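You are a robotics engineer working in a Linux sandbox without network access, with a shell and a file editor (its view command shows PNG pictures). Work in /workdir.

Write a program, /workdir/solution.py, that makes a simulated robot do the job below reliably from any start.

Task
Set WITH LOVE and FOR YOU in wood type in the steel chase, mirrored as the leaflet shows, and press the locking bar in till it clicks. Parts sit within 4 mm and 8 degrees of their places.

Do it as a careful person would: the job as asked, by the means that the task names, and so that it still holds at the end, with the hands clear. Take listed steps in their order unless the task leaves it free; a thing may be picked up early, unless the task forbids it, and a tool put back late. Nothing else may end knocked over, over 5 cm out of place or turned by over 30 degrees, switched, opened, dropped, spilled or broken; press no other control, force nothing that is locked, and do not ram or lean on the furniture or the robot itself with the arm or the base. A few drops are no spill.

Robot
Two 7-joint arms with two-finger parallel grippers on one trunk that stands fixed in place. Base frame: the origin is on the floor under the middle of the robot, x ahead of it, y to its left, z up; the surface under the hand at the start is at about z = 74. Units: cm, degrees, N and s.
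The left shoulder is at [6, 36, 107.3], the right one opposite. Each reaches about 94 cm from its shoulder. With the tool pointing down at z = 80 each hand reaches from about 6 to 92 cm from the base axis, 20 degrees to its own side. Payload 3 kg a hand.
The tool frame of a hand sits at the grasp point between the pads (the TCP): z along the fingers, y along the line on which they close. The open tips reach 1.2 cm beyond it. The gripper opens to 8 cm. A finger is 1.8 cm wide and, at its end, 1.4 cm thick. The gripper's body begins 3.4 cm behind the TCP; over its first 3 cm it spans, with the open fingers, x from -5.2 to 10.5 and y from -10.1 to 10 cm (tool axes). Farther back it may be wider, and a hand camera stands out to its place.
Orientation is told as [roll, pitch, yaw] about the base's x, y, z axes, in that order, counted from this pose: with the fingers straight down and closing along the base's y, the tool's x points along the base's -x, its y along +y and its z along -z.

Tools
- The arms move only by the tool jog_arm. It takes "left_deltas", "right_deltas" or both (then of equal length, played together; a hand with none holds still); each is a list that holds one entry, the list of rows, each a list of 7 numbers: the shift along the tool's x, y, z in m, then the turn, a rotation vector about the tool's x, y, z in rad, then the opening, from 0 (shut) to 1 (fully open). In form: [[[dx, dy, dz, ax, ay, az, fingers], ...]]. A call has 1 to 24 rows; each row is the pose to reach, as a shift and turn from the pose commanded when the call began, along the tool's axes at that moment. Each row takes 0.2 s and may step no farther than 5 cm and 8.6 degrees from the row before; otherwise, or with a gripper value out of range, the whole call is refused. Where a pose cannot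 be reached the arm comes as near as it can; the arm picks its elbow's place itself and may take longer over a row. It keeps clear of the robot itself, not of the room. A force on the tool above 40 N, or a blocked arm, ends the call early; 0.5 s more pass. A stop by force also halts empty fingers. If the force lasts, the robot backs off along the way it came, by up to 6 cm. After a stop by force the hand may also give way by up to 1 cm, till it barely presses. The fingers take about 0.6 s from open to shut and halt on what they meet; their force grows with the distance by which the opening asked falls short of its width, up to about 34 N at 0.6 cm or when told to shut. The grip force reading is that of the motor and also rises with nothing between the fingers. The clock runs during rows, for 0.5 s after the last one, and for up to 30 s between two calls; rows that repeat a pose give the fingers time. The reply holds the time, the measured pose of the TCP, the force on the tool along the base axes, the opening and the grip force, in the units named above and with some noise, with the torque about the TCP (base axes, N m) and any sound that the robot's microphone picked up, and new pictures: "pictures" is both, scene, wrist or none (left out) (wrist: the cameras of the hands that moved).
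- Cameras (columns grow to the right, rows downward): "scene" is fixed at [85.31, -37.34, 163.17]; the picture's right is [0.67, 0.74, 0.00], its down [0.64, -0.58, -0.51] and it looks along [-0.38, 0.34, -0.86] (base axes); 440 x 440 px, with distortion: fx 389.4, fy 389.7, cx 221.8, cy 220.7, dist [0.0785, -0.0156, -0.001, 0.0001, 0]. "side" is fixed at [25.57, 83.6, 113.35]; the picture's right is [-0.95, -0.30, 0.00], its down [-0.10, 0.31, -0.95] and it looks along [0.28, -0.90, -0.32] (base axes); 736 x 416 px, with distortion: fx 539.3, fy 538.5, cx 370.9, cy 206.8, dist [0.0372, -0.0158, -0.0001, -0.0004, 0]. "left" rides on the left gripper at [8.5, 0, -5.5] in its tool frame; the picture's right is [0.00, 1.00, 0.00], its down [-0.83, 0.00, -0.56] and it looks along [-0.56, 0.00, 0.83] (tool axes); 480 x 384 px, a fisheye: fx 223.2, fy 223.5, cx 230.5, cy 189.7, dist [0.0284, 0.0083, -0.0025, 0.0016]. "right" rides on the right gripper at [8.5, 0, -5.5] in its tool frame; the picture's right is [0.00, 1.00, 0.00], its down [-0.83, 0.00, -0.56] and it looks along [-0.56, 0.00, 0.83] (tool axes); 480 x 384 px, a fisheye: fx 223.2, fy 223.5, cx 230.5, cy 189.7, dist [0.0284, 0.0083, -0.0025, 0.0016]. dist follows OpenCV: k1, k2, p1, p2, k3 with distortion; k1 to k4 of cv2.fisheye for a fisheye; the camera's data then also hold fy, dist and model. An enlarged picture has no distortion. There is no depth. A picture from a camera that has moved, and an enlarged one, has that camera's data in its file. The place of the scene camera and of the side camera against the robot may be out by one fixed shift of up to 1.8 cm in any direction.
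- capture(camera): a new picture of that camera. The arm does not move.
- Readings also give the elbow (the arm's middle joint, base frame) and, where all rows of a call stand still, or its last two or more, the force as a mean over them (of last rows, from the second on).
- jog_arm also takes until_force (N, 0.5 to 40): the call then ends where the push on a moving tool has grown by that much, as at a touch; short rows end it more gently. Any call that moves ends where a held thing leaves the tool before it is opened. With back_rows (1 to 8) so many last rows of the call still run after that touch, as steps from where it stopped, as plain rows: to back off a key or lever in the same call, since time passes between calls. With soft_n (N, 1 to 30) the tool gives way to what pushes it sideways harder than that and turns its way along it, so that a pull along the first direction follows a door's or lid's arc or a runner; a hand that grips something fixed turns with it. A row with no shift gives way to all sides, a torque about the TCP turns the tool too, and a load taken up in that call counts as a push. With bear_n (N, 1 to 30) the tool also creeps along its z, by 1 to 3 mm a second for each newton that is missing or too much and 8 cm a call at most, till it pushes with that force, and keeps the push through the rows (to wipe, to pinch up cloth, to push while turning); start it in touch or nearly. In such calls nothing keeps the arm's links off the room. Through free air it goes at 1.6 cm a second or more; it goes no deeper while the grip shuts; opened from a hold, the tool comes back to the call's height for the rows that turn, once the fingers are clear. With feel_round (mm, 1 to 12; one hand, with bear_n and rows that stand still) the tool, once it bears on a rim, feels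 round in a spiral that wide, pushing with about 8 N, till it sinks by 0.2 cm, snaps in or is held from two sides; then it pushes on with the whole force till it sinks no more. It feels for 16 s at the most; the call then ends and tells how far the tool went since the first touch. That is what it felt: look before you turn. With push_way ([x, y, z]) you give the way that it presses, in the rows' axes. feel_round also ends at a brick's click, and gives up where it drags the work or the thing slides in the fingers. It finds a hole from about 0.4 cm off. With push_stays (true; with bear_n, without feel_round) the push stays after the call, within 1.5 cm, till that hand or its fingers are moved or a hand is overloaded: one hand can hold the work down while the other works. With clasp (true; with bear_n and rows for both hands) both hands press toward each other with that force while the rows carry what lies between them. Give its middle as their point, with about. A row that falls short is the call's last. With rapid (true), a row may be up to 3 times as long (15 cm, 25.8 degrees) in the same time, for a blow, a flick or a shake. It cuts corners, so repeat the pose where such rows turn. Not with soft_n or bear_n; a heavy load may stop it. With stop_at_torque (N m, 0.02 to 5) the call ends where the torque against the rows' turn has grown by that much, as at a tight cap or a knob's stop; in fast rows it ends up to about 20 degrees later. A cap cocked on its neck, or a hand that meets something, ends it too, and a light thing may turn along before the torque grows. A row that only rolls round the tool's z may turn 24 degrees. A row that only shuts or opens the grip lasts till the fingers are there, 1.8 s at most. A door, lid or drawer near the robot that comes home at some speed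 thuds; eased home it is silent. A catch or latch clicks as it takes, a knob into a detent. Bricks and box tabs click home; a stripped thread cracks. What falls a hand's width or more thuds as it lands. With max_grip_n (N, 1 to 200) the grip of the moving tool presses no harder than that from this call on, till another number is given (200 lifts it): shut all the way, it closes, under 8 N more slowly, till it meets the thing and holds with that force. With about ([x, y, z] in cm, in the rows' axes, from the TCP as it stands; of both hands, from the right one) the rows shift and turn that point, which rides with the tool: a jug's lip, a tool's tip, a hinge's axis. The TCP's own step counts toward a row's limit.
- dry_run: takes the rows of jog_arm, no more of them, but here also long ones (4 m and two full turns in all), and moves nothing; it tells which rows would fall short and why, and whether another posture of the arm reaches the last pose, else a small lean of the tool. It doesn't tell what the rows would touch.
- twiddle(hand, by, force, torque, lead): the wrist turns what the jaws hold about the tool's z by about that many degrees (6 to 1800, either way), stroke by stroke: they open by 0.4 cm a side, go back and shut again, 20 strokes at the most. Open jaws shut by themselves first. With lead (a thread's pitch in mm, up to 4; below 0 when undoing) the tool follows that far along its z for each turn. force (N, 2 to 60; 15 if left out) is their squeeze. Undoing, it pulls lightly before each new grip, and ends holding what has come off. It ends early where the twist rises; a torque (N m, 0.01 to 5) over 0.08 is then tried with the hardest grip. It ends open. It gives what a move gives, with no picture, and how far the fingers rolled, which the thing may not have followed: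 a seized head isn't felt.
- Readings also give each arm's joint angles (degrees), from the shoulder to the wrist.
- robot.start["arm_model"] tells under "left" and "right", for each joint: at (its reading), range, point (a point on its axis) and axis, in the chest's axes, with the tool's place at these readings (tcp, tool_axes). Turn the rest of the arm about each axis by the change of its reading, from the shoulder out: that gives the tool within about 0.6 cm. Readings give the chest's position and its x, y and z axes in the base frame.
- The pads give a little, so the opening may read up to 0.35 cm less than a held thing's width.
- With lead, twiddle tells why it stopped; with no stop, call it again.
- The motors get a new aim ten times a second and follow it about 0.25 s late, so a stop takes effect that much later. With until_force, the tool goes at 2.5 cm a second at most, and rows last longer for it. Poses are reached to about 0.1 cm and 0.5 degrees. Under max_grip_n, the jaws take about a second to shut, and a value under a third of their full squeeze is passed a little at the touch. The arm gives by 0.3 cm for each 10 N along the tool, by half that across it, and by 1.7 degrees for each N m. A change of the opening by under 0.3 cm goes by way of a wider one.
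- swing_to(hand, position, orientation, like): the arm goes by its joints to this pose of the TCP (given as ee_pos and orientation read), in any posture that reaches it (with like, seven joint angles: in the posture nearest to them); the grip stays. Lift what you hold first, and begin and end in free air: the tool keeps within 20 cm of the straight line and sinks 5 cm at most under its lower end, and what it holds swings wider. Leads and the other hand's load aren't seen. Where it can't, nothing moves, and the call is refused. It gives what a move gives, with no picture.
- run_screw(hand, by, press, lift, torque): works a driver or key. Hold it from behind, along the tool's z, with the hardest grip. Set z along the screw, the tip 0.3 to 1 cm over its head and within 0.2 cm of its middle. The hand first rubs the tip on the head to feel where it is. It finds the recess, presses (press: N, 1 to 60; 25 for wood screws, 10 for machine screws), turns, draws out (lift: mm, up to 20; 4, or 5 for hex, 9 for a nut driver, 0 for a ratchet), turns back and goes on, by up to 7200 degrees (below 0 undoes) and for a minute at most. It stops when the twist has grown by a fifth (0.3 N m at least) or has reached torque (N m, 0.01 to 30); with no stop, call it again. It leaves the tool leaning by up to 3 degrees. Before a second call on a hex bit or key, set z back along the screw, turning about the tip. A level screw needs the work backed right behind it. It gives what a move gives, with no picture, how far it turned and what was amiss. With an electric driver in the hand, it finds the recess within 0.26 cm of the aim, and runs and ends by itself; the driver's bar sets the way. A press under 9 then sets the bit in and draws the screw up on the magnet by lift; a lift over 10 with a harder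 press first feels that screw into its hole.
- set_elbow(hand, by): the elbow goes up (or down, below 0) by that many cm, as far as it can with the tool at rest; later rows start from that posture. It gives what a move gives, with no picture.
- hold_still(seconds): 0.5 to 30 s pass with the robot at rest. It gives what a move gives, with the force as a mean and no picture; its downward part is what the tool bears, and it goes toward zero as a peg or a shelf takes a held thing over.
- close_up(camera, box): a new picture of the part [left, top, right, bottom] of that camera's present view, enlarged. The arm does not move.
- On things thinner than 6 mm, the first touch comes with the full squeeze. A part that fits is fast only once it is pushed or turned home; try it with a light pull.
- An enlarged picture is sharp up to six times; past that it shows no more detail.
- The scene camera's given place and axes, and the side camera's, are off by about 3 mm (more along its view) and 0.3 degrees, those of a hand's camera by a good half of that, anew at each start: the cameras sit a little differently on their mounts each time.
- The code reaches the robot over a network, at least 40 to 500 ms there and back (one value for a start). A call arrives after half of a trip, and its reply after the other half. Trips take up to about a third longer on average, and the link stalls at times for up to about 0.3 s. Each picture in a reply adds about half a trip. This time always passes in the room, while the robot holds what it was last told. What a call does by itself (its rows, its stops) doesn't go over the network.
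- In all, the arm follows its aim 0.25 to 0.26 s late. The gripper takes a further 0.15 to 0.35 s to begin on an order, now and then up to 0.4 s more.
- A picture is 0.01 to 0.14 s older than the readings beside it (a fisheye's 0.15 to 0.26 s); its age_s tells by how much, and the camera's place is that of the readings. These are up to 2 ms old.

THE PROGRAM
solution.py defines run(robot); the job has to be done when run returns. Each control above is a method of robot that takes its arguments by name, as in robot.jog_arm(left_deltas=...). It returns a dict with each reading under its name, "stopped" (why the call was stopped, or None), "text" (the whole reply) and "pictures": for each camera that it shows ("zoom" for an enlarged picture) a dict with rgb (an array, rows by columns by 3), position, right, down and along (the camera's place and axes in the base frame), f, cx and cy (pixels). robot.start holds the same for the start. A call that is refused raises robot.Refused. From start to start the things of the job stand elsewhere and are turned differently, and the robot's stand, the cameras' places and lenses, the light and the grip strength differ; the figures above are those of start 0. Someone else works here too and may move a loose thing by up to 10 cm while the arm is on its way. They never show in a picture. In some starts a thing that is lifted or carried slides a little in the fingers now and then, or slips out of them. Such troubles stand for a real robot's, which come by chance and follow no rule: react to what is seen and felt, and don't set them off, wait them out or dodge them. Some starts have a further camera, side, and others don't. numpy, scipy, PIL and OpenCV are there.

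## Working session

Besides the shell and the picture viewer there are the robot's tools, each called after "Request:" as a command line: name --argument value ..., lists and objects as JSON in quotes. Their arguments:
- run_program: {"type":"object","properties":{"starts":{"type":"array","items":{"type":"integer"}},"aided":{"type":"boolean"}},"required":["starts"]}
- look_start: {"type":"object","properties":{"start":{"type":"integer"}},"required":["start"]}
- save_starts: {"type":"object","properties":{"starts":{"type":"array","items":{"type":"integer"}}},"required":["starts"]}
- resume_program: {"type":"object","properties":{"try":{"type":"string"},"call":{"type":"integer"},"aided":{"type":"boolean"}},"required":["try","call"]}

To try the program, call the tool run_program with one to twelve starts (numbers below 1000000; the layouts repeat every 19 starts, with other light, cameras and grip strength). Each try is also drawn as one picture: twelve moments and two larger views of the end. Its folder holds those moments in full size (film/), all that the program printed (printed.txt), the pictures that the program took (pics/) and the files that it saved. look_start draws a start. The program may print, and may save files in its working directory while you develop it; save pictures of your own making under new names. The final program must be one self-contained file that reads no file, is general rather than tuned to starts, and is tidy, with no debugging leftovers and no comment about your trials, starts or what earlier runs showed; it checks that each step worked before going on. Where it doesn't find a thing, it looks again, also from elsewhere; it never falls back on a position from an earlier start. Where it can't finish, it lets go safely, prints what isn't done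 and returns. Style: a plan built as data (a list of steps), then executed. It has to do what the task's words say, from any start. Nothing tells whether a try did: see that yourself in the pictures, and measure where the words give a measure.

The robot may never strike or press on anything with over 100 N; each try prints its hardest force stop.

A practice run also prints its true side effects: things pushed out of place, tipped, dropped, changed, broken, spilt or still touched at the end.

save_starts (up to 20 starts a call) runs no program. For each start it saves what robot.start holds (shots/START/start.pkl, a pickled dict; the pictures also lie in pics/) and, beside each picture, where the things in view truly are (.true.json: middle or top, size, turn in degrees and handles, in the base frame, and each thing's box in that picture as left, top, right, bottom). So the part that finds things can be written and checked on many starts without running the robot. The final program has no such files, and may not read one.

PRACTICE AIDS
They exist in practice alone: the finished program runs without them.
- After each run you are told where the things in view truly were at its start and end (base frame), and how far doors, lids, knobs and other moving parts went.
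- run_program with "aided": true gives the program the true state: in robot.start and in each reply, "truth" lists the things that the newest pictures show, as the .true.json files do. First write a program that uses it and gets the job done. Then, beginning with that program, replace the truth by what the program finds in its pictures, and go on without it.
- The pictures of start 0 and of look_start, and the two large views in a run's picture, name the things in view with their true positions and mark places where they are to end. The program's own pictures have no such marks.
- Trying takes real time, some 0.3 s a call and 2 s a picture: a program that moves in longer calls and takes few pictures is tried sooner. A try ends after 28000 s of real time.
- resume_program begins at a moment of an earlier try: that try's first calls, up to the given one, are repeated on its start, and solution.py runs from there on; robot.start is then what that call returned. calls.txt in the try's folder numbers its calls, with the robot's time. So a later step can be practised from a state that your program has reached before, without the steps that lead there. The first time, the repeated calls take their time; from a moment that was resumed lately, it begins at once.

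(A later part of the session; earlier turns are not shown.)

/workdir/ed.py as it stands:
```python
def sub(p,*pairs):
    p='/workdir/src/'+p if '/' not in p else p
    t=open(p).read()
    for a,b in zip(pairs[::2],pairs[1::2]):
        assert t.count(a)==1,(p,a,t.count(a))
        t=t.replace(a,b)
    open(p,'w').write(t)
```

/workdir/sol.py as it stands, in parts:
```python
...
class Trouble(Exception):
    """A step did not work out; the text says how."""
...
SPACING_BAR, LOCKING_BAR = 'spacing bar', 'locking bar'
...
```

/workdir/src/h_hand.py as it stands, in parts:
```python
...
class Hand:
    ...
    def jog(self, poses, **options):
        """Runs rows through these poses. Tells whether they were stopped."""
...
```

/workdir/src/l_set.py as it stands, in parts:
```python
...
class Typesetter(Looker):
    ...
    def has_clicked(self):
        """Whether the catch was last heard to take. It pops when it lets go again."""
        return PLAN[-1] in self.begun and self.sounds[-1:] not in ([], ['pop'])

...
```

```bash
cd /workdir; cat w/x1.py; wc -l src/*; cat src/l_set.py
```

```text
def _lock(self, step, carry, _f=Typesetter.lock):
    self.inspect_form = lambda: None
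    _f(self, step, carry); h = carry.hand; B = self.bench; rng = np.random.default_rng(0)
    bar = B.things[-1]; home = bar.pose; hold = carry.leave
    def grip():
        h.opening = 3.2; h.settle(hold.raised(3)); h.feel(hold); h.settle(hold); h.set_opening(0); h.jog_still(2)
        b = [t for t in B.things if t.sort == LOCKING_BAR][0]; B.things.remove(b); h.load = replace(b, pose=h.pose.inverse() @ home)
    def pull():
        n = len(self.sounds); z = h.pose.p[2]; out = []
        for k in range(14):
            h.jog([h.aim.raised(0.08)] * 3); out.append((round(h.pose.p[2] - z, 2), float(h.force[2])))
            if len(self.sounds) > n or h.pose.p[2] - z > 0.4: break
        LOG('XPULL', ' '.join(f'{a}:{b}' for a, b in out), self.sounds[n:])
    for i in range(3):
        grip(); pull(); h.feel(hold.raised(0.1), force=1.5, step=0.05); n = len(self.sounds)
        b = self.let_go(h, 3.5); LOG('X left loose', self.sounds[n:])
        if i == 0: grip(); pull(); h.feel(hold.raised(0.1), force=1.5, step=0.05); b = self.let_go(h, 3.5)
        n = len(self.sounds); b.pose = home
        try: self.press_on_knob(h, b)
        except Trouble as e: LOG('X', e); h.move(h.aim.raised(4), step=0.6)
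        LOG('X knob', self.sounds[n:])
    for i in range(45):
        n = len(self.sounds); grip(); a = self.sounds[n:]
        h.jog(h.path(h.aim, [hold.raised(1.0)], 0.25)); off = np.r_[rng.uniform(-0.12, 0.12, 2), 0]
        h.settle(hold.shifted(off).raised(0.7)); n = len(self.sounds)
        h.feel(hold.shifted(off).raised(-0.3), step=0.1); c = list(self.sounds[n:])
        try: self.press_in(h)
        except Trouble as e: LOG('X', e)
        F = h.force; d = self.sounds[n:]; n = len(self.sounds); b = self.let_go(h, 3.5)
        LOG('X cycle', i, off[:2], a, c, d, F, 'RELEASE', self.sounds[n:])
        if not self.has_clicked():
            h.zoom(home.out(box_corners(b.half))); n = len(self.sounds); b.pose = home
            try: self.press_on_knob(h, b)
            except Trouble as e: LOG('X', e); h.move(h.aim.raised(4), step=0.6)
            LOG('X knob', self.sounds[n:])
Typesetter.lock = _lock
   101 src/a_base.py
    41 src/b_const.py
   195 src/c_view.py
   117 src/cc_fit.py
   100 src/d_chase.py
    27 src/e1.py
    17 src/e2.py
    26 src/e3.py
    16 src/e4.py
    47 src/e5.py
    55 src/explib.py
   165 src/f_bench.py
   232 src/g_type.py
   195 src/h_hand.py
   213 src/i_bench.py
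   193 src/j_ways.py
   288 src/k_work.py
   448 src/l_set.py
  2476 total


# ---------------------------------------------------------------- the job

@dataclass
class Step:
    """A part and its place in the chase's frame."""
    sort: str
    x: float
    y: float = 0.0
    ends_line: bool = False

    @property
    def aside(self):
        """How far beside its place the part is brought in, so as not to pass over the type."""
        return {SPACING_BAR: 0.0, LOCKING_BAR: 2.0}.get(self.sort, 2.8 * np.sign(self.x))

    def places(self, chase, thing):
        """The poses in which a thing is home."""
        home = np.array([self.x, self.y, thing.half[2] - CHASE_DEPTH])
        return [chase @ Pose(home, turn('z', -90) @ alike) for alike in look_alikes(thing)]

    def is_met_by(self, chase, thing):
        """The far line may stand out a little: the locking bar pushes it home."""
        play, askew = (FAR_PLAY, 13) if self.x == FAR_LINE else ((0, 0), 7)
        for place in self.places(chase, thing) if thing.sort == self.sort else ():
            off = (thing.pose.p - place.p) @ chase.R
            off[0] -= np.clip(off[0], *play)
            if np.linalg.norm(off) < 0.38 and angle_between(thing.pose.R, place.R) < askew:
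                return True
        return False

    def holds(self):
        """Where the tool may be when the part is home: offset, height over the bed, and yaw."""
        if self.sort == SPACING_BAR:
            return [(np.array([0, -along * np.sign(yaw), 0]), 1.5, yaw)
                    for along in (1, 2.5, -1, 4, -3) for yaw in (90, -90)]
        if self.sort == LOCKING_BAR:
            return [(np.array([0.25, 0, 0]), 2.75, yaw) for yaw in (0, 180)]
        off_neighbour = max(0, FINGER_WIDTH / 2 + 0.25 - body_half(self.sort)[0])
        return [(np.array([0, off_neighbour, 0]), 2.6, yaw) for yaw in (90, -90)]


def line(sorts, x):
    """The steps for a line. Seen from the robot it runs from right to left, as type does."""
    widths = np.array([2 * body_half(sort)[0] for sort in sorts])
    gap = (2 * CHASE_INSIDE[1] - widths.sum()) / (len(sorts) + 1)
    middles = np.cumsum(widths + gap) - widths / 2 - CHASE_INSIDE[1]
    return [Step(sort, x, y, y == middles[-1]) for sort, y in zip(sorts, middles)]


PLAN = [
    Step(SPACING_BAR, NOTCH_X),
    *line([*'WITH', SPACE, *'LOVE'], FAR_LINE),
    *line([HEART, *'FOR', SPACE, *'YOU', HEART], NEAR_LINE),
    Step(LOCKING_BAR, LOCKING_X),
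]
WANTED = {step.sort for step in PLAN} - BARS.keys()


class Typesetter(Looker):
    def __init__(self, robot):
        super().__init__(robot)
        # Pictures that make no sense may also end in one of the last two.
        self.troubles = Trouble, robot.Refused, ValueError, cv2.error
        self.begun = []     # the steps that have been tried
        self.setbacks = []  # the step at which each came

    def has_clicked(self):
        """Whether the catch was last heard to take. It pops when it lets go again."""
        return PLAN[-1] in self.begun and self.sounds[-1:] not in ([], ['pop'])

    def is_home(self, thing, steps):
        if thing.sort == LOCKING_BAR:
            return self.has_clicked() and PLAN[-1] in steps
        return any(step.is_met_by(self.bench.chase, thing) for step in steps)

    def open_steps(self):
        things = self.bench.things if self.bench else []
        return [step for step in PLAN if not any(self.is_home(thing, [step]) for thing in things)]

    def loose(self):
        return [thing for thing in self.bench.things if not self.is_home(thing, PLAN)]

    def strays(self):
        """What lies in or on the chase without being at home there, the uppermost first."""
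        return sorted((thing for thing in self.loose() if thing in self.bench.in_chase()),
                      key=lambda thing: -thing.pose.p[2])

    def choose(self, sort):
        """The loose thing that is most likely of this sort and the least trouble."""
        def doubt(thing):
            rivals = [rival.sort for rival in thing.rivals]
            if thing.sort == sort:
                return bool(rivals) + 0.5 * (thing.pose.R[2, 2] < 0.99)
            return 2 if sort in rivals else np.inf

        def look_from_elsewhere():
            self.survey(outward=7 * (-1) ** len(self.setbacks))

        def study_the_like():
            for thing in self.loose():
                if sort in SORTS and thing.sort in SORTS and not thing.is_studied:
                    is_as_wide = abs(thing.half[0] - body_half(sort)[0]) < 0.16
                    if is_as_wide and thing in self.bench.things:
                        self.study(thing)

        for search in (lambda: None, look_from_elsewhere, study_the_like):
            search()
            best = min(self.loose(), key=doubt, default=None)
            if best and doubt(best) < np.inf:
                return best
        lying = [thing for thing in self.loose() if not thing.upright and sort in SORTS]
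        if not lying:
            raise Trouble(f'no {sort} was found')
        return min(lying, key=lambda thing: abs(thing.half[0] - body_half(sort)[0]))

    def first_in_reach(self, carries):
        return next((carry for carry in itertools.islice(carries, 12)
                     if self.reaches(carry.hand, carry.stops())), None)

    def pick(self, carry):
        hand, thing = carry.hand, carry.thing
        hand.opening = carry.opening
        self.travel(hand, away(carry.take, HOVER))
        if not self.confirm(hand, thing):
            self.study(thing)
            return False
        if not fit_fingers(self.bench, carry, slack=0.07):
            return False
        hand.opening, take = carry.opening, carry.take
        if not hand.can_follow(carry.stops()):
            hand.awkward.append(take)
            return False
        hand.settle(away(take, 2.2))
        is_stopped = all(hand.feel(take) for _ in range(2))
        if is_stopped and np.linalg.norm(hand.pose.p - take.p) > 0.25:
            hand.awkward.append(take)
            raise Trouble(f'the fingers met something on the way to the {thing.sort}')
        hand.settle(take)
        hand.set_opening(0)
        hand.jog_still(2)
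        if not width_along(thing, carry.load.R[1]) - 0.45 < hand.width < carry.opening - 0.2:
            hand.set_opening(carry.opening)
            raise Trouble(f'the fingers did not get hold of the {thing.sort}')
        self.bench.things.remove(thing)
        missed = hand.pose.into(take.p) * (1, 0, 1)
        hand.load, hand.origin = replace(thing, pose=carry.load.shifted(missed)), thing.pose
        hand.move(away(take, 1.5), away(take, HOVER), step=1.5)
        return True

    def let_go(self, hand, opening):
        """Opens the fingers and lifts them clear. Gives the thing as it was left."""
        thing, hand.load = hand.held(), None
        self.bench.things.append(thing)
        hand.set_opening(hand.width - 0.4)  # eases the grip first
        hand.set_opening(opening)
        hand.move(away(hand.aim, 2), step=0.6)
        hand.move(away(hand.aim, HOVER - 2))
        return thing

    def put_down(self, hand, target):
        """Puts the load down on the mat and looks how it has come to lie."""
        self.travel(hand, (target @ hand.load.pose.inverse()).raised(HOVER - 1))
        hand.move((target @ hand.load.pose.inverse()).raised(2.5))
        hand.feel(hand.aim.raised(-3.2), force=2.5)
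        thing = self.let_go(hand, hand.width + 1.2)
        if thing.sort in BARS:
            self.bench.things.remove(thing)  # the next survey finds it
        else:
            for block in self.study(thing):
                block.stagings = thing.stagings + 1

    def way_to_stage(self, thing):
        """A carry that brings a thing into the open, and face up if that can be done as well."""
        hands = self.hands_for(thing.pose.p)
        sure_of_face = all(rival.pose.R[:, 2] @ thing.pose.R[:, 2] > 0.8 for rival in thing.rivals)
        for flip in (True, False):
            if not flip or not thing.upright and (sure_of_face or thing.stagings):
                carry = self.first_in_reach(staging_carries(self.bench, hands, thing, flip))
                if carry:
                    return carry
        return None

    def touch(self, hand, thing, top):
        """Lowers the shut fingers onto a thing, which they should meet at about this pose."""
        hand.settle(top.raised(1.5))
        if not hand.feel(top.raised(-0.5)):
            raise Trouble(f'the {thing.sort} was not felt')

    def draw_out(self, thing):
        """Bears on a thing with shut fingers and draws it to where it can be taken."""
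        def stand_over(way):
            poses = bearing_poses(self.bench, hand, thing, way)
            return self.stand_at(hand, [pose.raised(HOVER - 2) for pose in poses])

        hand = self.hands_for(thing.pose.p)[0]
        hand.opening = 0
        if stand_over(turn('z', heading(thing.pose.R[:, 1])) @ (0.1, 0, 0)):
            self.confirm(hand, thing)
        way = next(filter(stand_over, ways_to_draw(self.bench, self.hands, thing, PLAN[0])), None)
        if way is None:
            return False
        self.touch(hand, thing, hand.aim.raised(2 - HOVER))
        start = hand.aim
        hand.jog([start] * 4 + hand.path(start, [start.shifted(way)], step=0.25), bear_n=6)
        hand.move(hand.aim.raised(HOVER - 2), step=0.6)
        thing.pose = thing.pose.shifted(way)
        self.confirm(hand, thing)
        return True

    def stage(self, thing):
        """Brings a thing into the open, or else one of its neighbours, or else draws it free."""
        def distance(other):
            return box_distance(other.pose.p, thing.pose, thing.half)

        if thing.sort == SPACING_BAR and self.draw_out(thing):
            return
        may_help = thing.sort in SORTS or not thing.upright or thing in self.strays()
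        for other in sorted(self.loose(), key=distance):
            in_the_way = other.sort in WANTED and distance(other) < 6 and not other.stagings
            if in_the_way or other is thing and may_help:
                carry = self.way_to_stage(other)
                if carry:
                    if self.pick(carry):
                        self.put_down(carry.hand, carry.target)
                    return
        if thing.sort in BARS or not self.draw_out(thing):
            raise Trouble(f'there is no way to take hold of the {thing.sort}')

    def fetch(self, step):
        """Gets the part of a step into a hand, held so that it can go in."""
        for _ in range(8):
            chosen = [] if self.strays() else [self.choose(step.sort)]
            thing, *more = self.strays() or chosen
            carry = not more and thing.sort == step.sort and self.first_in_reach(
                setting_carries(self.bench, self.hands_for(thing.pose.p), thing, step))
            if not carry:
                self.stage(thing)
            elif self.pick(carry):
                return carry
        raise Trouble(f'the {step.sort} could not be taken up the right way')

    def over(self, carry, x, y, z, yaw=0.0):
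        """The tool's pose that has the load at an offset from its place, in the chase's axes."""
        place = carry.target.shifted(self.bench.chase.R @ (x, y, z))
        return Pose(place.p, turn('z', yaw) @ place.R) @ carry.hand.load.pose.inverse()

    def height(self, carry):
        """How high the load is over its place."""
        return carry.hand.held().pose.p[2] - carry.target.p[2]

    def bring_over(self, step, carry):
        """Brings the load near its place, and from there checks it and the chase."""
        hand = carry.hand
        self.travel(hand, self.over(carry, step.aside, 0, HOVER - 1.5))
        self.look_in_hand(hand)
        if step not in self.setbacks and step.sort != LOCKING_BAR:  # else it has just been seen
            if not shows_chase(hand.capture(), self.bench.chase, [*self.bench.things, hand.held()]):
                raise Trouble('the chase is not where it was')

    def wiggle(self, carry, y, offsets, depth):
        """Bears lightly on the load and works it about till it is down to a depth."""
        hand = carry.hand
        for first in range(0, len(offsets), 4):
            level = self.height(carry)
            if depth < level < 2 * CHASE_DEPTH:
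                hand.jog([self.over(carry, dx, y + dy, level, yaw)
                          for dx, dy, yaw in offsets[first:first + 4] for _ in range(2)], bear_n=4)
        if 0.15 < self.height(carry) < 2 * CHASE_DEPTH:
            hand.jog([self.over(carry, 0, y, self.height(carry))] * 6, bear_n=7)
        if self.height(carry) > BELOW_RIM:
            raise Trouble(f'the {hand.load.sort} does not go down into the chase')

    def leave_in_place(self, step, hand, opening):
        """Lets go of the load and checks that it sits in its place."""
        thing = self.let_go(hand, opening)
        is_seen = self.bench.measure(thing, self.close_views(hand, thing))
        if not is_seen and thing.sort in BARS:
            self.bench.things.remove(thing)
        if not is_seen or not step.is_met_by(self.bench.chase, thing):
            raise Trouble(f'the {thing.sort} does not sit in its place')

    def lay_spacing_bar(self, step, carry):
        hand = carry.hand
        self.bring_over(step, carry)
        hand.settle(self.over(carry, 0, 0, 1.7), 0.04)
        hand.feel(self.over(carry, 0, 0, -0.3), step=0.1)
        self.wiggle(carry, 0, spiral(0.25, 0.25, 0.8, 96), depth=0.25)
        self.leave_in_place(step, hand, 3.0)

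    def set_block(self, step, carry):
        """Comes down a little aside of the neighbour, and then closes up to it."""
        hand, ledge = carry.hand, CHASE_DEPTH + 0.2
        self.bring_over(step, carry)
        ahead = carry.target.p + self.bench.chase.R @ (0, hand.load.half[0] + 0.6, 1)
        gap = 0.5 * (self.bench.room(ahead[None]) > 0.3)
        aside, entry = -0.15 * (step.x < 0), -0.12 if step.ends_line else gap
        hand.settle(self.over(carry, aside, gap, 3.1))
        if not hand.feel(self.over(carry, aside, gap, ledge)):
            hand.feel(self.over(carry, 0, entry, ledge), force=8, step=0.15)
            hand.feel(self.over(carry, 0, entry, -0.3), step=0.15)
        self.wiggle(carry, entry, spiral(0.25, 0.25, 0, 40), depth=BELOW_RIM)
        hand.feel(self.over(carry, 0, 0, self.height(carry) + 0.04), force=8, step=0.1)
        self.leave_in_place(step, hand, BLOCK_DEPTH + 0.4)

    def press_in(self, hand):
        """Bears on the locking bar harder and harder till it clicks, and then eases off."""
        for force in (15, 22, 30, 30):
            if not self.has_clicked():
                hand.jog([hand.aim] * 8, bear_n=force)
        if not self.has_clicked():
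            raise Trouble(f'the {LOCKING_BAR} did not click')
        hand.jog([hand.aim] * 4, bear_n=3)

    def press_on_knob(self, hand, bar):
        """Presses the locking bar in with the tips of the shut fingers."""
        hand.set_opening(0)
        self.touch(hand, bar, Pose(bar.pose.p + UP * (bar.half[2] + KNOB_HEIGHT + TIP), hand.aim.R))
        self.press_in(hand)
        hand.move(hand.aim.raised(HOVER - 2), step=0.6)

    def lock(self, step, carry):
        """Comes down behind the far line, pushes that home with the bar, and presses the bar in."""
        hand, ledge = carry.hand, CHASE_DEPTH + 0.25
        self.bring_over(step, carry)
        hand.settle(self.over(carry, step.aside, 0, 2.9))
        if hand.feel(self.over(carry, step.aside, 0, ledge)):
            raise Trouble(f'the {step.sort} met something on its way down')
        hand.feel(self.over(carry, -0.08, 0, ledge), force=4, step=0.12)
        for block in self.bench.in_chase():
            stands_out = self.bench.chase.into(block.pose.p)[0] - FAR_LINE - FAR_PLAY[0]
            block.pose = block.pose.shifted(-self.bench.chase.R[:, 0] * max(stands_out, 0))
        hand.settle(self.over(carry, 0, 0, ledge), 0.04)
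        self.sounds.clear()
        hand.feel(self.over(carry, 0, 0, -0.3), step=0.1)
        self.wiggle(carry, 0, spiral(0.15, 0.25, 0.6, 48), depth=0.6)
        self.press_in(hand)
        bar = self.let_go(hand, 3.5)
        for _ in range(2):
            if not self.has_clicked():
                print(f'The {bar.sort} has popped; it is pressed in again.')
                self.press_on_knob(hand, bar)
        self.inspect_form()
        if not self.has_clicked():
            raise Trouble(f'the {bar.sort} does not stay in')

    def carry_out(self, step):
        self.begun.append(step)
        if step.sort == LOCKING_BAR:
            self.inspect_form()
            if self.open_steps() != [step]:
                raise Trouble('a block has come out of its place')
        actions = {SPACING_BAR: self.lay_spacing_bar, LOCKING_BAR: self.lock}
        actions.get(step.sort, self.set_block)(step, self.fetch(step))
        for hand in self.hands:
            hand.awkward.clear()

    def put_aside(self, hand):
        """Puts the load on a free spot of the mat, or else back where it lay."""
        thing = hand.held()
        carry = Carry(hand, thing, hand.load.pose.inverse(), hand.load.pose, None, hand.width)
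        flat = least_turn(nearest_axis(thing.pose.R, UP), UP) @ thing.pose.R
        for axes, spot in itertools.product((flat, hand.origin.R), free_spots(self.bench, thing)):
            if fit_landing(self.bench, carry, axes, [spot]) and hand.can_follow(carry.stops()[-2:]):
                return self.put_down(hand, carry.target)
        return self.put_down(hand, hand.origin)

    def clear_hands(self):
        """Lifts the hands off whatever they were at, and puts down what they hold."""
        for hand in self.hands:
            if self.room(hand, hand.aim) < 1.5:
                hand.move(away(hand.aim, 4), step=0.6)
            if hand.load:
                self.put_aside(hand)

    def look_into_place(self, step):
        """Finds out whether the block of a step has fallen into its place."""
        bench, block = self.bench, Block(step.sort, None)
        hand, block.pose = self.hands_for(bench.chase.p)[0], step.places(bench.chase, block)[0]
        is_vacant = bench.room(block.pose.p[None]) > 0.3
        if is_vacant and self.stand_by_chase(hand, (3, step.y * hand.side, 9), 0):
            is_seen = bench.measure(block, self.close_views(hand, block))
            if is_seen and step.is_met_by(bench.chase, block):
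                bench.things.append(block)

    def take_stock(self):
        """Finds out, with empty hands, where everything is."""
        if not self.bench:
            self.find_fixtures()
        self.clear_hands()
        if self.bench.mat:
            views = self.check_chase()
            self.inspect_form()
            self.bench.add_rider(views)
        else:
            self.measure_chase()
        for step in self.open_steps():
            if step in self.begun and step.sort in SORTS:
                self.look_into_place(step)
        self.survey()

    def work(self):
        """Carries out the first open step till none is left, taking stock after each setback."""
        stock_is_due = True
        while PLAN[-1] in self.open_steps():
            try:
                if stock_is_due:
                    self.take_stock()
                    stock_is_due = False
                self.carry_out(self.open_steps()[0])
            except self.troubles as trouble:
                print(f'Trouble: {trouble}.')
                stock_is_due = True
                self.setbacks += self.open_steps()[:1]
                if any(self.setbacks.count(step) > MOST_SETBACKS for step in self.setbacks):
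                    return

    def leave_off(self):
        """Ends with the hands empty and clear."""
        for hand in self.hands:
            with contextlib.suppress(*self.troubles):
                self.clear_hands()
            if hand.load:
                with contextlib.suppress(*self.troubles):
                    hand.feel(hand.aim.raised(TABLE_HEIGHT - hand.aim.p[2]))
                    self.let_go(hand, hand.width + 1.2)
            with contextlib.suppress(*self.troubles):
                self.park(hand)


def spiral(x, y, yaw, count):
    """Offsets that swing wider and wider in x, y and yaw, each at its own pace."""
    paces, swings = np.array([1.3, 0.47, 0.8]), np.array([x, y, yaw])
    return [(0.25 + 0.75 * k / count) * swings * np.sin(paces * k) for k in range(1, count + 1)]


def run(robot):
    setter = Typesetter(robot)
    for part in (setter.work, setter.leave_off):
        try:
            part()
        except setter.troubles as trouble:
            print(f'Stopped: {trouble}.')
        if not setter.bench:
            break
    left = [step.sort for step in setter.open_steps()]
    print(f'Not in place: {", ".join(left)}.' if left else 'Both lines are set and locked.')
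```

```bash
cd /workdir; cat > w/e.py <<'EOF'
from ed import sub
sub('l_set.py', '''        if not self.has_clicked():
            raise Trouble(f'the {LOCKING_BAR} did not click')
        hand.jog([hand.aim] * 4, bear_n=3)
''', '''        hand.jog([hand.aim] * 4, bear_n=3)
''', '''print(f'The {bar.sort} has popped; it is pressed in again.')''', '''print(f'The catch does not hold the {bar.sort}; it is pressed in again.')''',
'''raise Trouble(f'the {bar.sort} does not stay in')''', '''raise Trouble(f'the {bar.sort} has not clicked home')''')
EOF
PYTHONPATH=. python3 w/e.py; grep -n "force" runs/031_start321/log.txt | grep -i "stop" | grep -v "until\|grown\|push" | cut -c1-220 | head; cat mock.py; cat src/h_hand.py
```

```text
243:[1638 2044.5]   jog {'bear_n': 30} [52.95  0.18 77.63] [-0.1 -0.1 -2.4] F [-3.  -1.7  1.4] w 1.52 stopped in row 5 (right hand): the force on the tool passed its limit at 40 N (the reading
489:[2339 3011.0]   jog {'bear_n': 30} [52.97  0.21 77.64] [ 0.  -0.1 -2.6] F [-0.8 -0.3  0.9] w 1.48 stopped in row 7 (right hand): the force on the tool passed its limit at 40 N (the reading
"""control-flow test with a kinematic fake robot; perception is stubbed"""
import sys,time,pickle,copy
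import dev, solution as sol
sys.modules['sol']=sol
from solution import *
from solution import _Proxy,_S,_d
class Fake:
    class Refused(Exception): pass
    def __init__(s,st): s.start=st; s.rep={k:v for k,v in st.items() if k!='pictures'}; s.t=0; s.T=None; s.rng=np.random.default_rng(1); s.p_drop=0
    def out(s,stopped=None,**k): return {**s.rep,'t':s.t,'stopped':stopped,'text':'','pictures':{},**k}
    def dry_run(s,**k): return {'text':'every row is in reach'}
    def swing_to(s,hand,position,orientation,like): s.rep[hand+'_ee_pos']=position; s.rep[hand+'_orientation']=orientation; return s.out()
    def jog_arm(s,until_force=None,bear_n=None,**k):
        (key,rows),=k.items(); h=key[:-7]; hand=getattr(s.T,h); rows=np.array(rows[0]); assert len(rows)<=24
        prev=np.zeros(6)
        for r in rows:
            assert np.linalg.norm(r[:3]-prev[:3])<=0.05 and angle_between(from_rotvec(r[3:6]),from_rotvec(prev[3:6]))<=8.6,(r,prev); prev=r
        p=hand.aim@Pose(rows[-1,:3]*100,from_rotvec(rows[-1,3:6])); stop=None; s.t+=0.2*len(rows)+0.7
        if until_force and hand.load:
            t=replace(hand.load,pose=p@hand.load.pose); low=t.pose.out(box_corners(t.half))[:,2].min(); f=float(s.T.bench.floor(t.pose.p))
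            if low<f: p=p.raised(f-low); stop='touch'
        w=rows[-1,6]*8
        if hand.load: w=max(w,hand.width) if s.rng.random()>s.p_drop else 0; 
        elif w==0: w=s.want
        if hand.load and w==0: s.lost=hand.origin,hand.load
        s.rep.update({h+'_ee_pos':p.p,h+'_orientation':Rotation.from_matrix(p.R@DOWNWARD.T).as_euler('xyz',degrees=True),h+'_gripper_width':w,h+'_wrist_force':[0,0,0]})
        return s.out(stop,**({'heard':'snap'} if bear_n and bear_n>20 else {}))
def go(run,p_drop=0):
    st=dev.recorded(run)[0]; F=Fake(st); F.p_drop=p_drop; F.lost=None
    T=Typesetter(_Proxy(F)); F.T=T; T.bench=b=dev.state(run,0)[1]
    T.check_chase=lambda:[]; Bench.add_rider=lambda s,v:None
    def survey(outward=0):
        if F.lost: b.things.append(replace(F.lost[1],pose=F.lost[0])); F.lost=None
    T.survey=survey
    def study(t):
        R=least_turn(nearest_axis(t.pose.R,UP),UP)@t.pose.R; t.pose=Pose(np.r_[t.pose.p[:2],b.floor(t.pose.p)+np.abs(R[2])@t.half],R); t.rivals=(); return [t]
    T.study=study; T.confirm=lambda h,t:True; T.look_in_hand=lambda h:None; T.close_views=lambda h,t:[]; Bench.measure=lambda s,t,v:t in s.things
    sol.FILM=(); sol.DROPS={}; sol.shows_chase=lambda *a:True; Hand.capture=lambda s:None
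    pick=T.pick
    def p(c): F.want=KNOB_WIDTH if c.thing.sort==LOCKING_BAR else 2*np.abs(c.load.R[1])@c.thing.half; return pick(c)
    T.pick=p; over=[0,0]; mv=Hand.move; tr=T.travel
    def travel(h,g):
        def move(*r): over[0]+=bool(T.is_careless(h,list(r))); over[1]+=len(r)>1; return mv(h,*r)
        h.move=move
        try: tr(h,g)
        finally: del h.move
    T.travel=travel
    t=time.time(); T.work(); T.leave_off(); print(run,[s.sort for s in T.open_steps()],'sim',round(F.t),'cpu',round(time.time()-t),'over type, detours',over)
import os; os.makedirs('w/mock',exist_ok=True)
_o=open
sol.open=lambda f,m='r':_o('w/mock/'+f,m)
for a in sys.argv[1:]:
    r,_,p=a.partition(':'); go(r,float(p or 0))


# ---------------------------------------------------------------- a hand

class OutOfReach(Trouble):
    """An arm fell short of a pose."""


@functools.cache
def hand_points(opening):
    """Points on the outside of the fingers and, with some margin, of the rest of the hand."""
    points = []
    for side, up in itertools.product((1, -1), (0, 0.5, 1.0, 1.6, 2.4, 3.4, 4.6)):
        half, thickness = FINGER_WIDTH / 2 + 0.04 * up, FINGER_THICKNESS + 0.1 + 0.25 * up
        points += [(half * a, side * (opening / 2 + thickness * b), TIP - up)
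                   for a, b in itertools.product(np.linspace(-1, 1, 5), np.linspace(0, 1, 4))
                   if up == 0 or abs(a) == 1 or b in (0, 1)]
    palm = [(3.6, -9.5), (3.6, -7.5), (3.6, -5.5), (3.2, -4.3), (2.5, -3.1), (0.8, -3.1),
            (-0.8, -3.1), (-2.5, -3.1), (-3.5, -4.3), (-4.5, -5.3), (-5.4, -6.3), (-5.7, -7.8),
            (-5.8, -9.5)]
    points += [(x, y, z) for x, z in palm for y in np.linspace(-10.6, 10.6, 15)]
    points += itertools.product((5.5, 7.2, 8.9, 10.3), (-2.6, -0.9, 0.9, 2.6), (-4.4, -7.5))
    points += [(6 * np.cos(a), 6 * np.sin(a), z) for z in (-11.5, -13.5, -16, -20, -25, -30)
               for a in np.linspace(0, 2 * np.pi, 20, endpoint=False)]
    return np.array(points, float)


class Hand:
    def __init__(self, robot, name, sounds):
        self.robot, self.name = robot, name
        self.side = 1 if name == 'left' else -1
        self.shoulder = np.add(robot.start['chest position'],
                               robot.start['arm_model'][name]['point'][0])
        self.park = Pose(self.shoulder + (31, 16 * self.side, -4), tool_axes(0))
        self.sounds = sounds                           # of the catch; both hands add to them
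        self.read(robot.start)
        self.usual_joints = self.joints
        self.aim = self.pose                           # the pose last commanded
        self.opening = min(self.width, FULL_OPENING)   # the opening last commanded
        self.load = None                               # what it holds, posed in the tool's frame
        self.origin = None                             # where the load lay
        self.awkward = []                              # poses that it has lately fallen short of
        self.is_fresh = False                          # parked, with the arm in its usual posture
        self.lens = robot.start['pictures'][name]
        self.eye = Eye(self.pose.inverse() @ camera_pose(self.lens))

    def read(self, reply):
        axes = Rotation.from_euler('xyz', reply[f'{self.name}_orientation'], degrees=True)
        self.pose = Pose(np.array(reply[f'{self.name}_ee_pos'], float), axes.as_matrix() @ DOWNWARD)
        self.width = reply[f'{self.name}_gripper_width']
        self.force = np.array(reply[f'{self.name}_wrist_force'])
        self.joints = reply[f'{self.name}_joint angles']
        self.sounds.extend(re.findall('click|snap|pop', reply.get('heard', '')))

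    def held(self):
        """The load, posed in the room."""
        return replace(self.load, pose=self.pose @ self.load.pose)

    def easy_yaw(self, point):
        """The yaw at which the wrist's last joint is in the middle of its range."""
        return heading(point - self.shoulder) - 45 * self.side

    def twist(self, pose):
        return wrap(heading(pose.R[:, 1]) - 90 - self.easy_yaw(pose.p))

    def may_reach(self, pose):
        """Whether a pose is roughly within the range of the arm and of the wrist's last joint."""
        stretch = np.linalg.norm(pose.backed(WRIST).p - self.shoulder)
        known_bad = any(np.linalg.norm(pose.p - bad.p) < HOVER + 1
                        and angle_between(pose.R, bad.R) < 20 for bad in self.awkward)
        return abs(self.twist(pose)) < 155 and REACH[0] < stretch < REACH[1] and not known_bad

    def path(self, start, goals, step=4.5, turn_step=8.2):
        """Poses from a start through goals: round the shoulder, turning as the wrist allows."""
        poses = []
        for ends in itertools.pairwise([start, *goals]):
            yaws = [self.easy_yaw(end.p) + self.twist(end) for end in ends]
            way = np.linspace(*(np.r_[end.p, yaw, np.degrees(to_rotvec(tool_axes(yaw).T @ end.R))]
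                                for end, yaw in zip(ends, yaws)))
            outward = way[:, :2] - self.shoulder[:2]
            radii = np.linalg.norm(outward, axis=1, keepdims=True)
            way[:, :2] += outward * np.maximum(min(36, *radii[[0, -1], 0]) / radii - 1, 0)
            steps = np.diff(way, axis=0).reshape(-1, 7) / np.repeat([step, turn_step], [3, 4])
            rows = np.r_[0, np.maximum(*(np.linalg.norm(part, axis=1)
                                         for part in (steps[:, :3], steps[:, 3:]))).cumsum()]
            marks = np.linspace(0, rows[-1], int(rows[-1]) + 2)[1:]
            poses += [Pose(at[:3], tool_axes(at[3]) @ from_rotvec(np.radians(at[4:])))
                      for at in np.transpose([np.interp(marks, rows, part) for part in way.T])]
        return poses

    def deltas(self, poses):
        steps = (self.aim.inverse() @ pose for pose in poses)
        return {f'{self.name}_deltas': [[
            [*(step.p / 100).tolist(), *to_rotvec(step.R).tolist(), self.opening / FULL_OPENING]
            for step in steps]]}

    def try_out(self, goals):
        """What the robot says to going from where the hand is through these poses."""
        poses = self.path(self.aim, goals, step=15, turn_step=45)
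        return self.robot.dry_run(**self.deltas(poses[:24]))['text']

    def can_follow(self, goals):
        return 'fall short' not in self.try_out(goals)

    def jog(self, poses, **options):
        """Runs rows through these poses. Tells whether they were stopped."""
        for first in range(0, len(poses), 20):
            rows = poses[first:first + 20]
            reply = self.robot.jog_arm(**self.deltas(rows), **options)
            self.read(reply)
            if not self.load and 'left the tool' in str(reply['stopped']):  # a slip, told late
                self.aim = self.pose
                reply = self.robot.jog_arm(**self.deltas(rows), **options)
                self.read(reply)
            self.aim, self.is_fresh = rows[-1], False
            short = 'out of reach' in reply['text']
            if reply['stopped'] or short or 'bear_n' in options:
                self.aim = self.pose.shifted(-self.pose.R @ (GIVE * (self.force @ self.pose.R)))
            if reply['stopped'] and self.load:
                self.jog_still(1)
            if self.load and self.width < 0.6:
                lost, self.load = self.load, None
                raise Trouble(f'the {lost.sort} slipped out of the fingers')
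            if short:
                self.awkward.append(poses[-1])
                raise OutOfReach(f'the {self.name} arm does not reach where it was sent')
            if reply['stopped']:
                return True
        return False

    def jog_still(self, rows):
        self.read(self.robot.jog_arm(**self.deltas([self.aim] * rows)))

    def move(self, *goals, step=4.5):
        """Goes through free air, with a short halt at each goal."""
        poses = []
        for start, goal in itertools.pairwise([self.aim, *goals]):
            poses += self.path(start, [goal], step) + [goal]
        began = self.aim
        if self.jog(poses) or np.linalg.norm(self.force) > 15:
            back = began.p - self.pose.p
            back /= max(1, np.linalg.norm(back) / 2)
            self.jog(self.path(self.aim, [self.pose.shifted(back)]))
            raise Trouble(f'the {self.name} hand met something on its way')
        off = np.linalg.norm(self.pose.p - self.aim.p)
        if np.linalg.norm(self.force) < 3:  # the readings tell where the commands really point
            error, share = self.aim.inverse() @ self.pose, 0.4 if off < 0.2 else 0.9
            self.aim = self.aim @ Pose(error.p * share, from_rotvec(to_rotvec(error.R) * share))
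        return off

    def settle(self, goal, tolerance=0.07):
        for _ in range(3):
            if self.move(goal, step=2.0) < tolerance and angle_between(self.pose.R, goal.R) < 0.3:
                break

    def feel(self, *goals, force=3.0, step=0.25):
        """Goes slowly and stops at a touch. Tells whether it touched."""
        return self.jog(self.path(self.aim, goals, step, 2.0), until_force=force)

    def is_contorted(self, degrees=75):
        """Whether the elbow or the wrist has rolled so far from its usual posture."""
        return not self.is_fresh and max(abs(self.joints[2]), abs(self.joints[4])) > degrees

    def swing_to_park(self):
        """Asks up to three times, since the robot does not always find the way at once."""
        for _ in range(3):
            with contextlib.suppress(self.robot.Refused):
                self.read(self.robot.swing_to(hand=self.name, position=self.park.p.tolist(),
                                              orientation=[0, 0, 0], like=self.usual_joints))
                self.aim, self.is_fresh = self.pose, True
                return

    def set_opening(self, opening):
        self.opening = float(np.clip(opening, 0, FULL_OPENING))
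        self.jog_still(1)

    def expected_view(self, pose):
        """The geometry of the picture that the camera would take with the tool at a pose."""
        return View(self.lens, self.eye, self.width, pose @ self.eye.mount)

    def capture(self):
        reply = self.robot.capture(camera=self.name)
        return View(reply['pictures'][self.name], self.eye, self.width)

    def zoom_box(self, points):
        """The square of the picture that holds these points, as far as it shows them."""
        view = self.expected_view(self.pose)
        pixels = view.project(points).clip(0, view.size)
        side = np.clip(np.ptp(pixels, axis=0).max(), 80, view.size)
        low = np.clip((pixels.min(0) + pixels.max(0) - side) / 2, 0, view.size - side)
        return np.r_[low, low + side].astype(int)

    def zoom(self, points):
        reply = self.robot.close_up(camera=self.name, box=self.zoom_box(points).tolist())
        return View(reply['pictures']['zoom'], self.eye, self.width)
```

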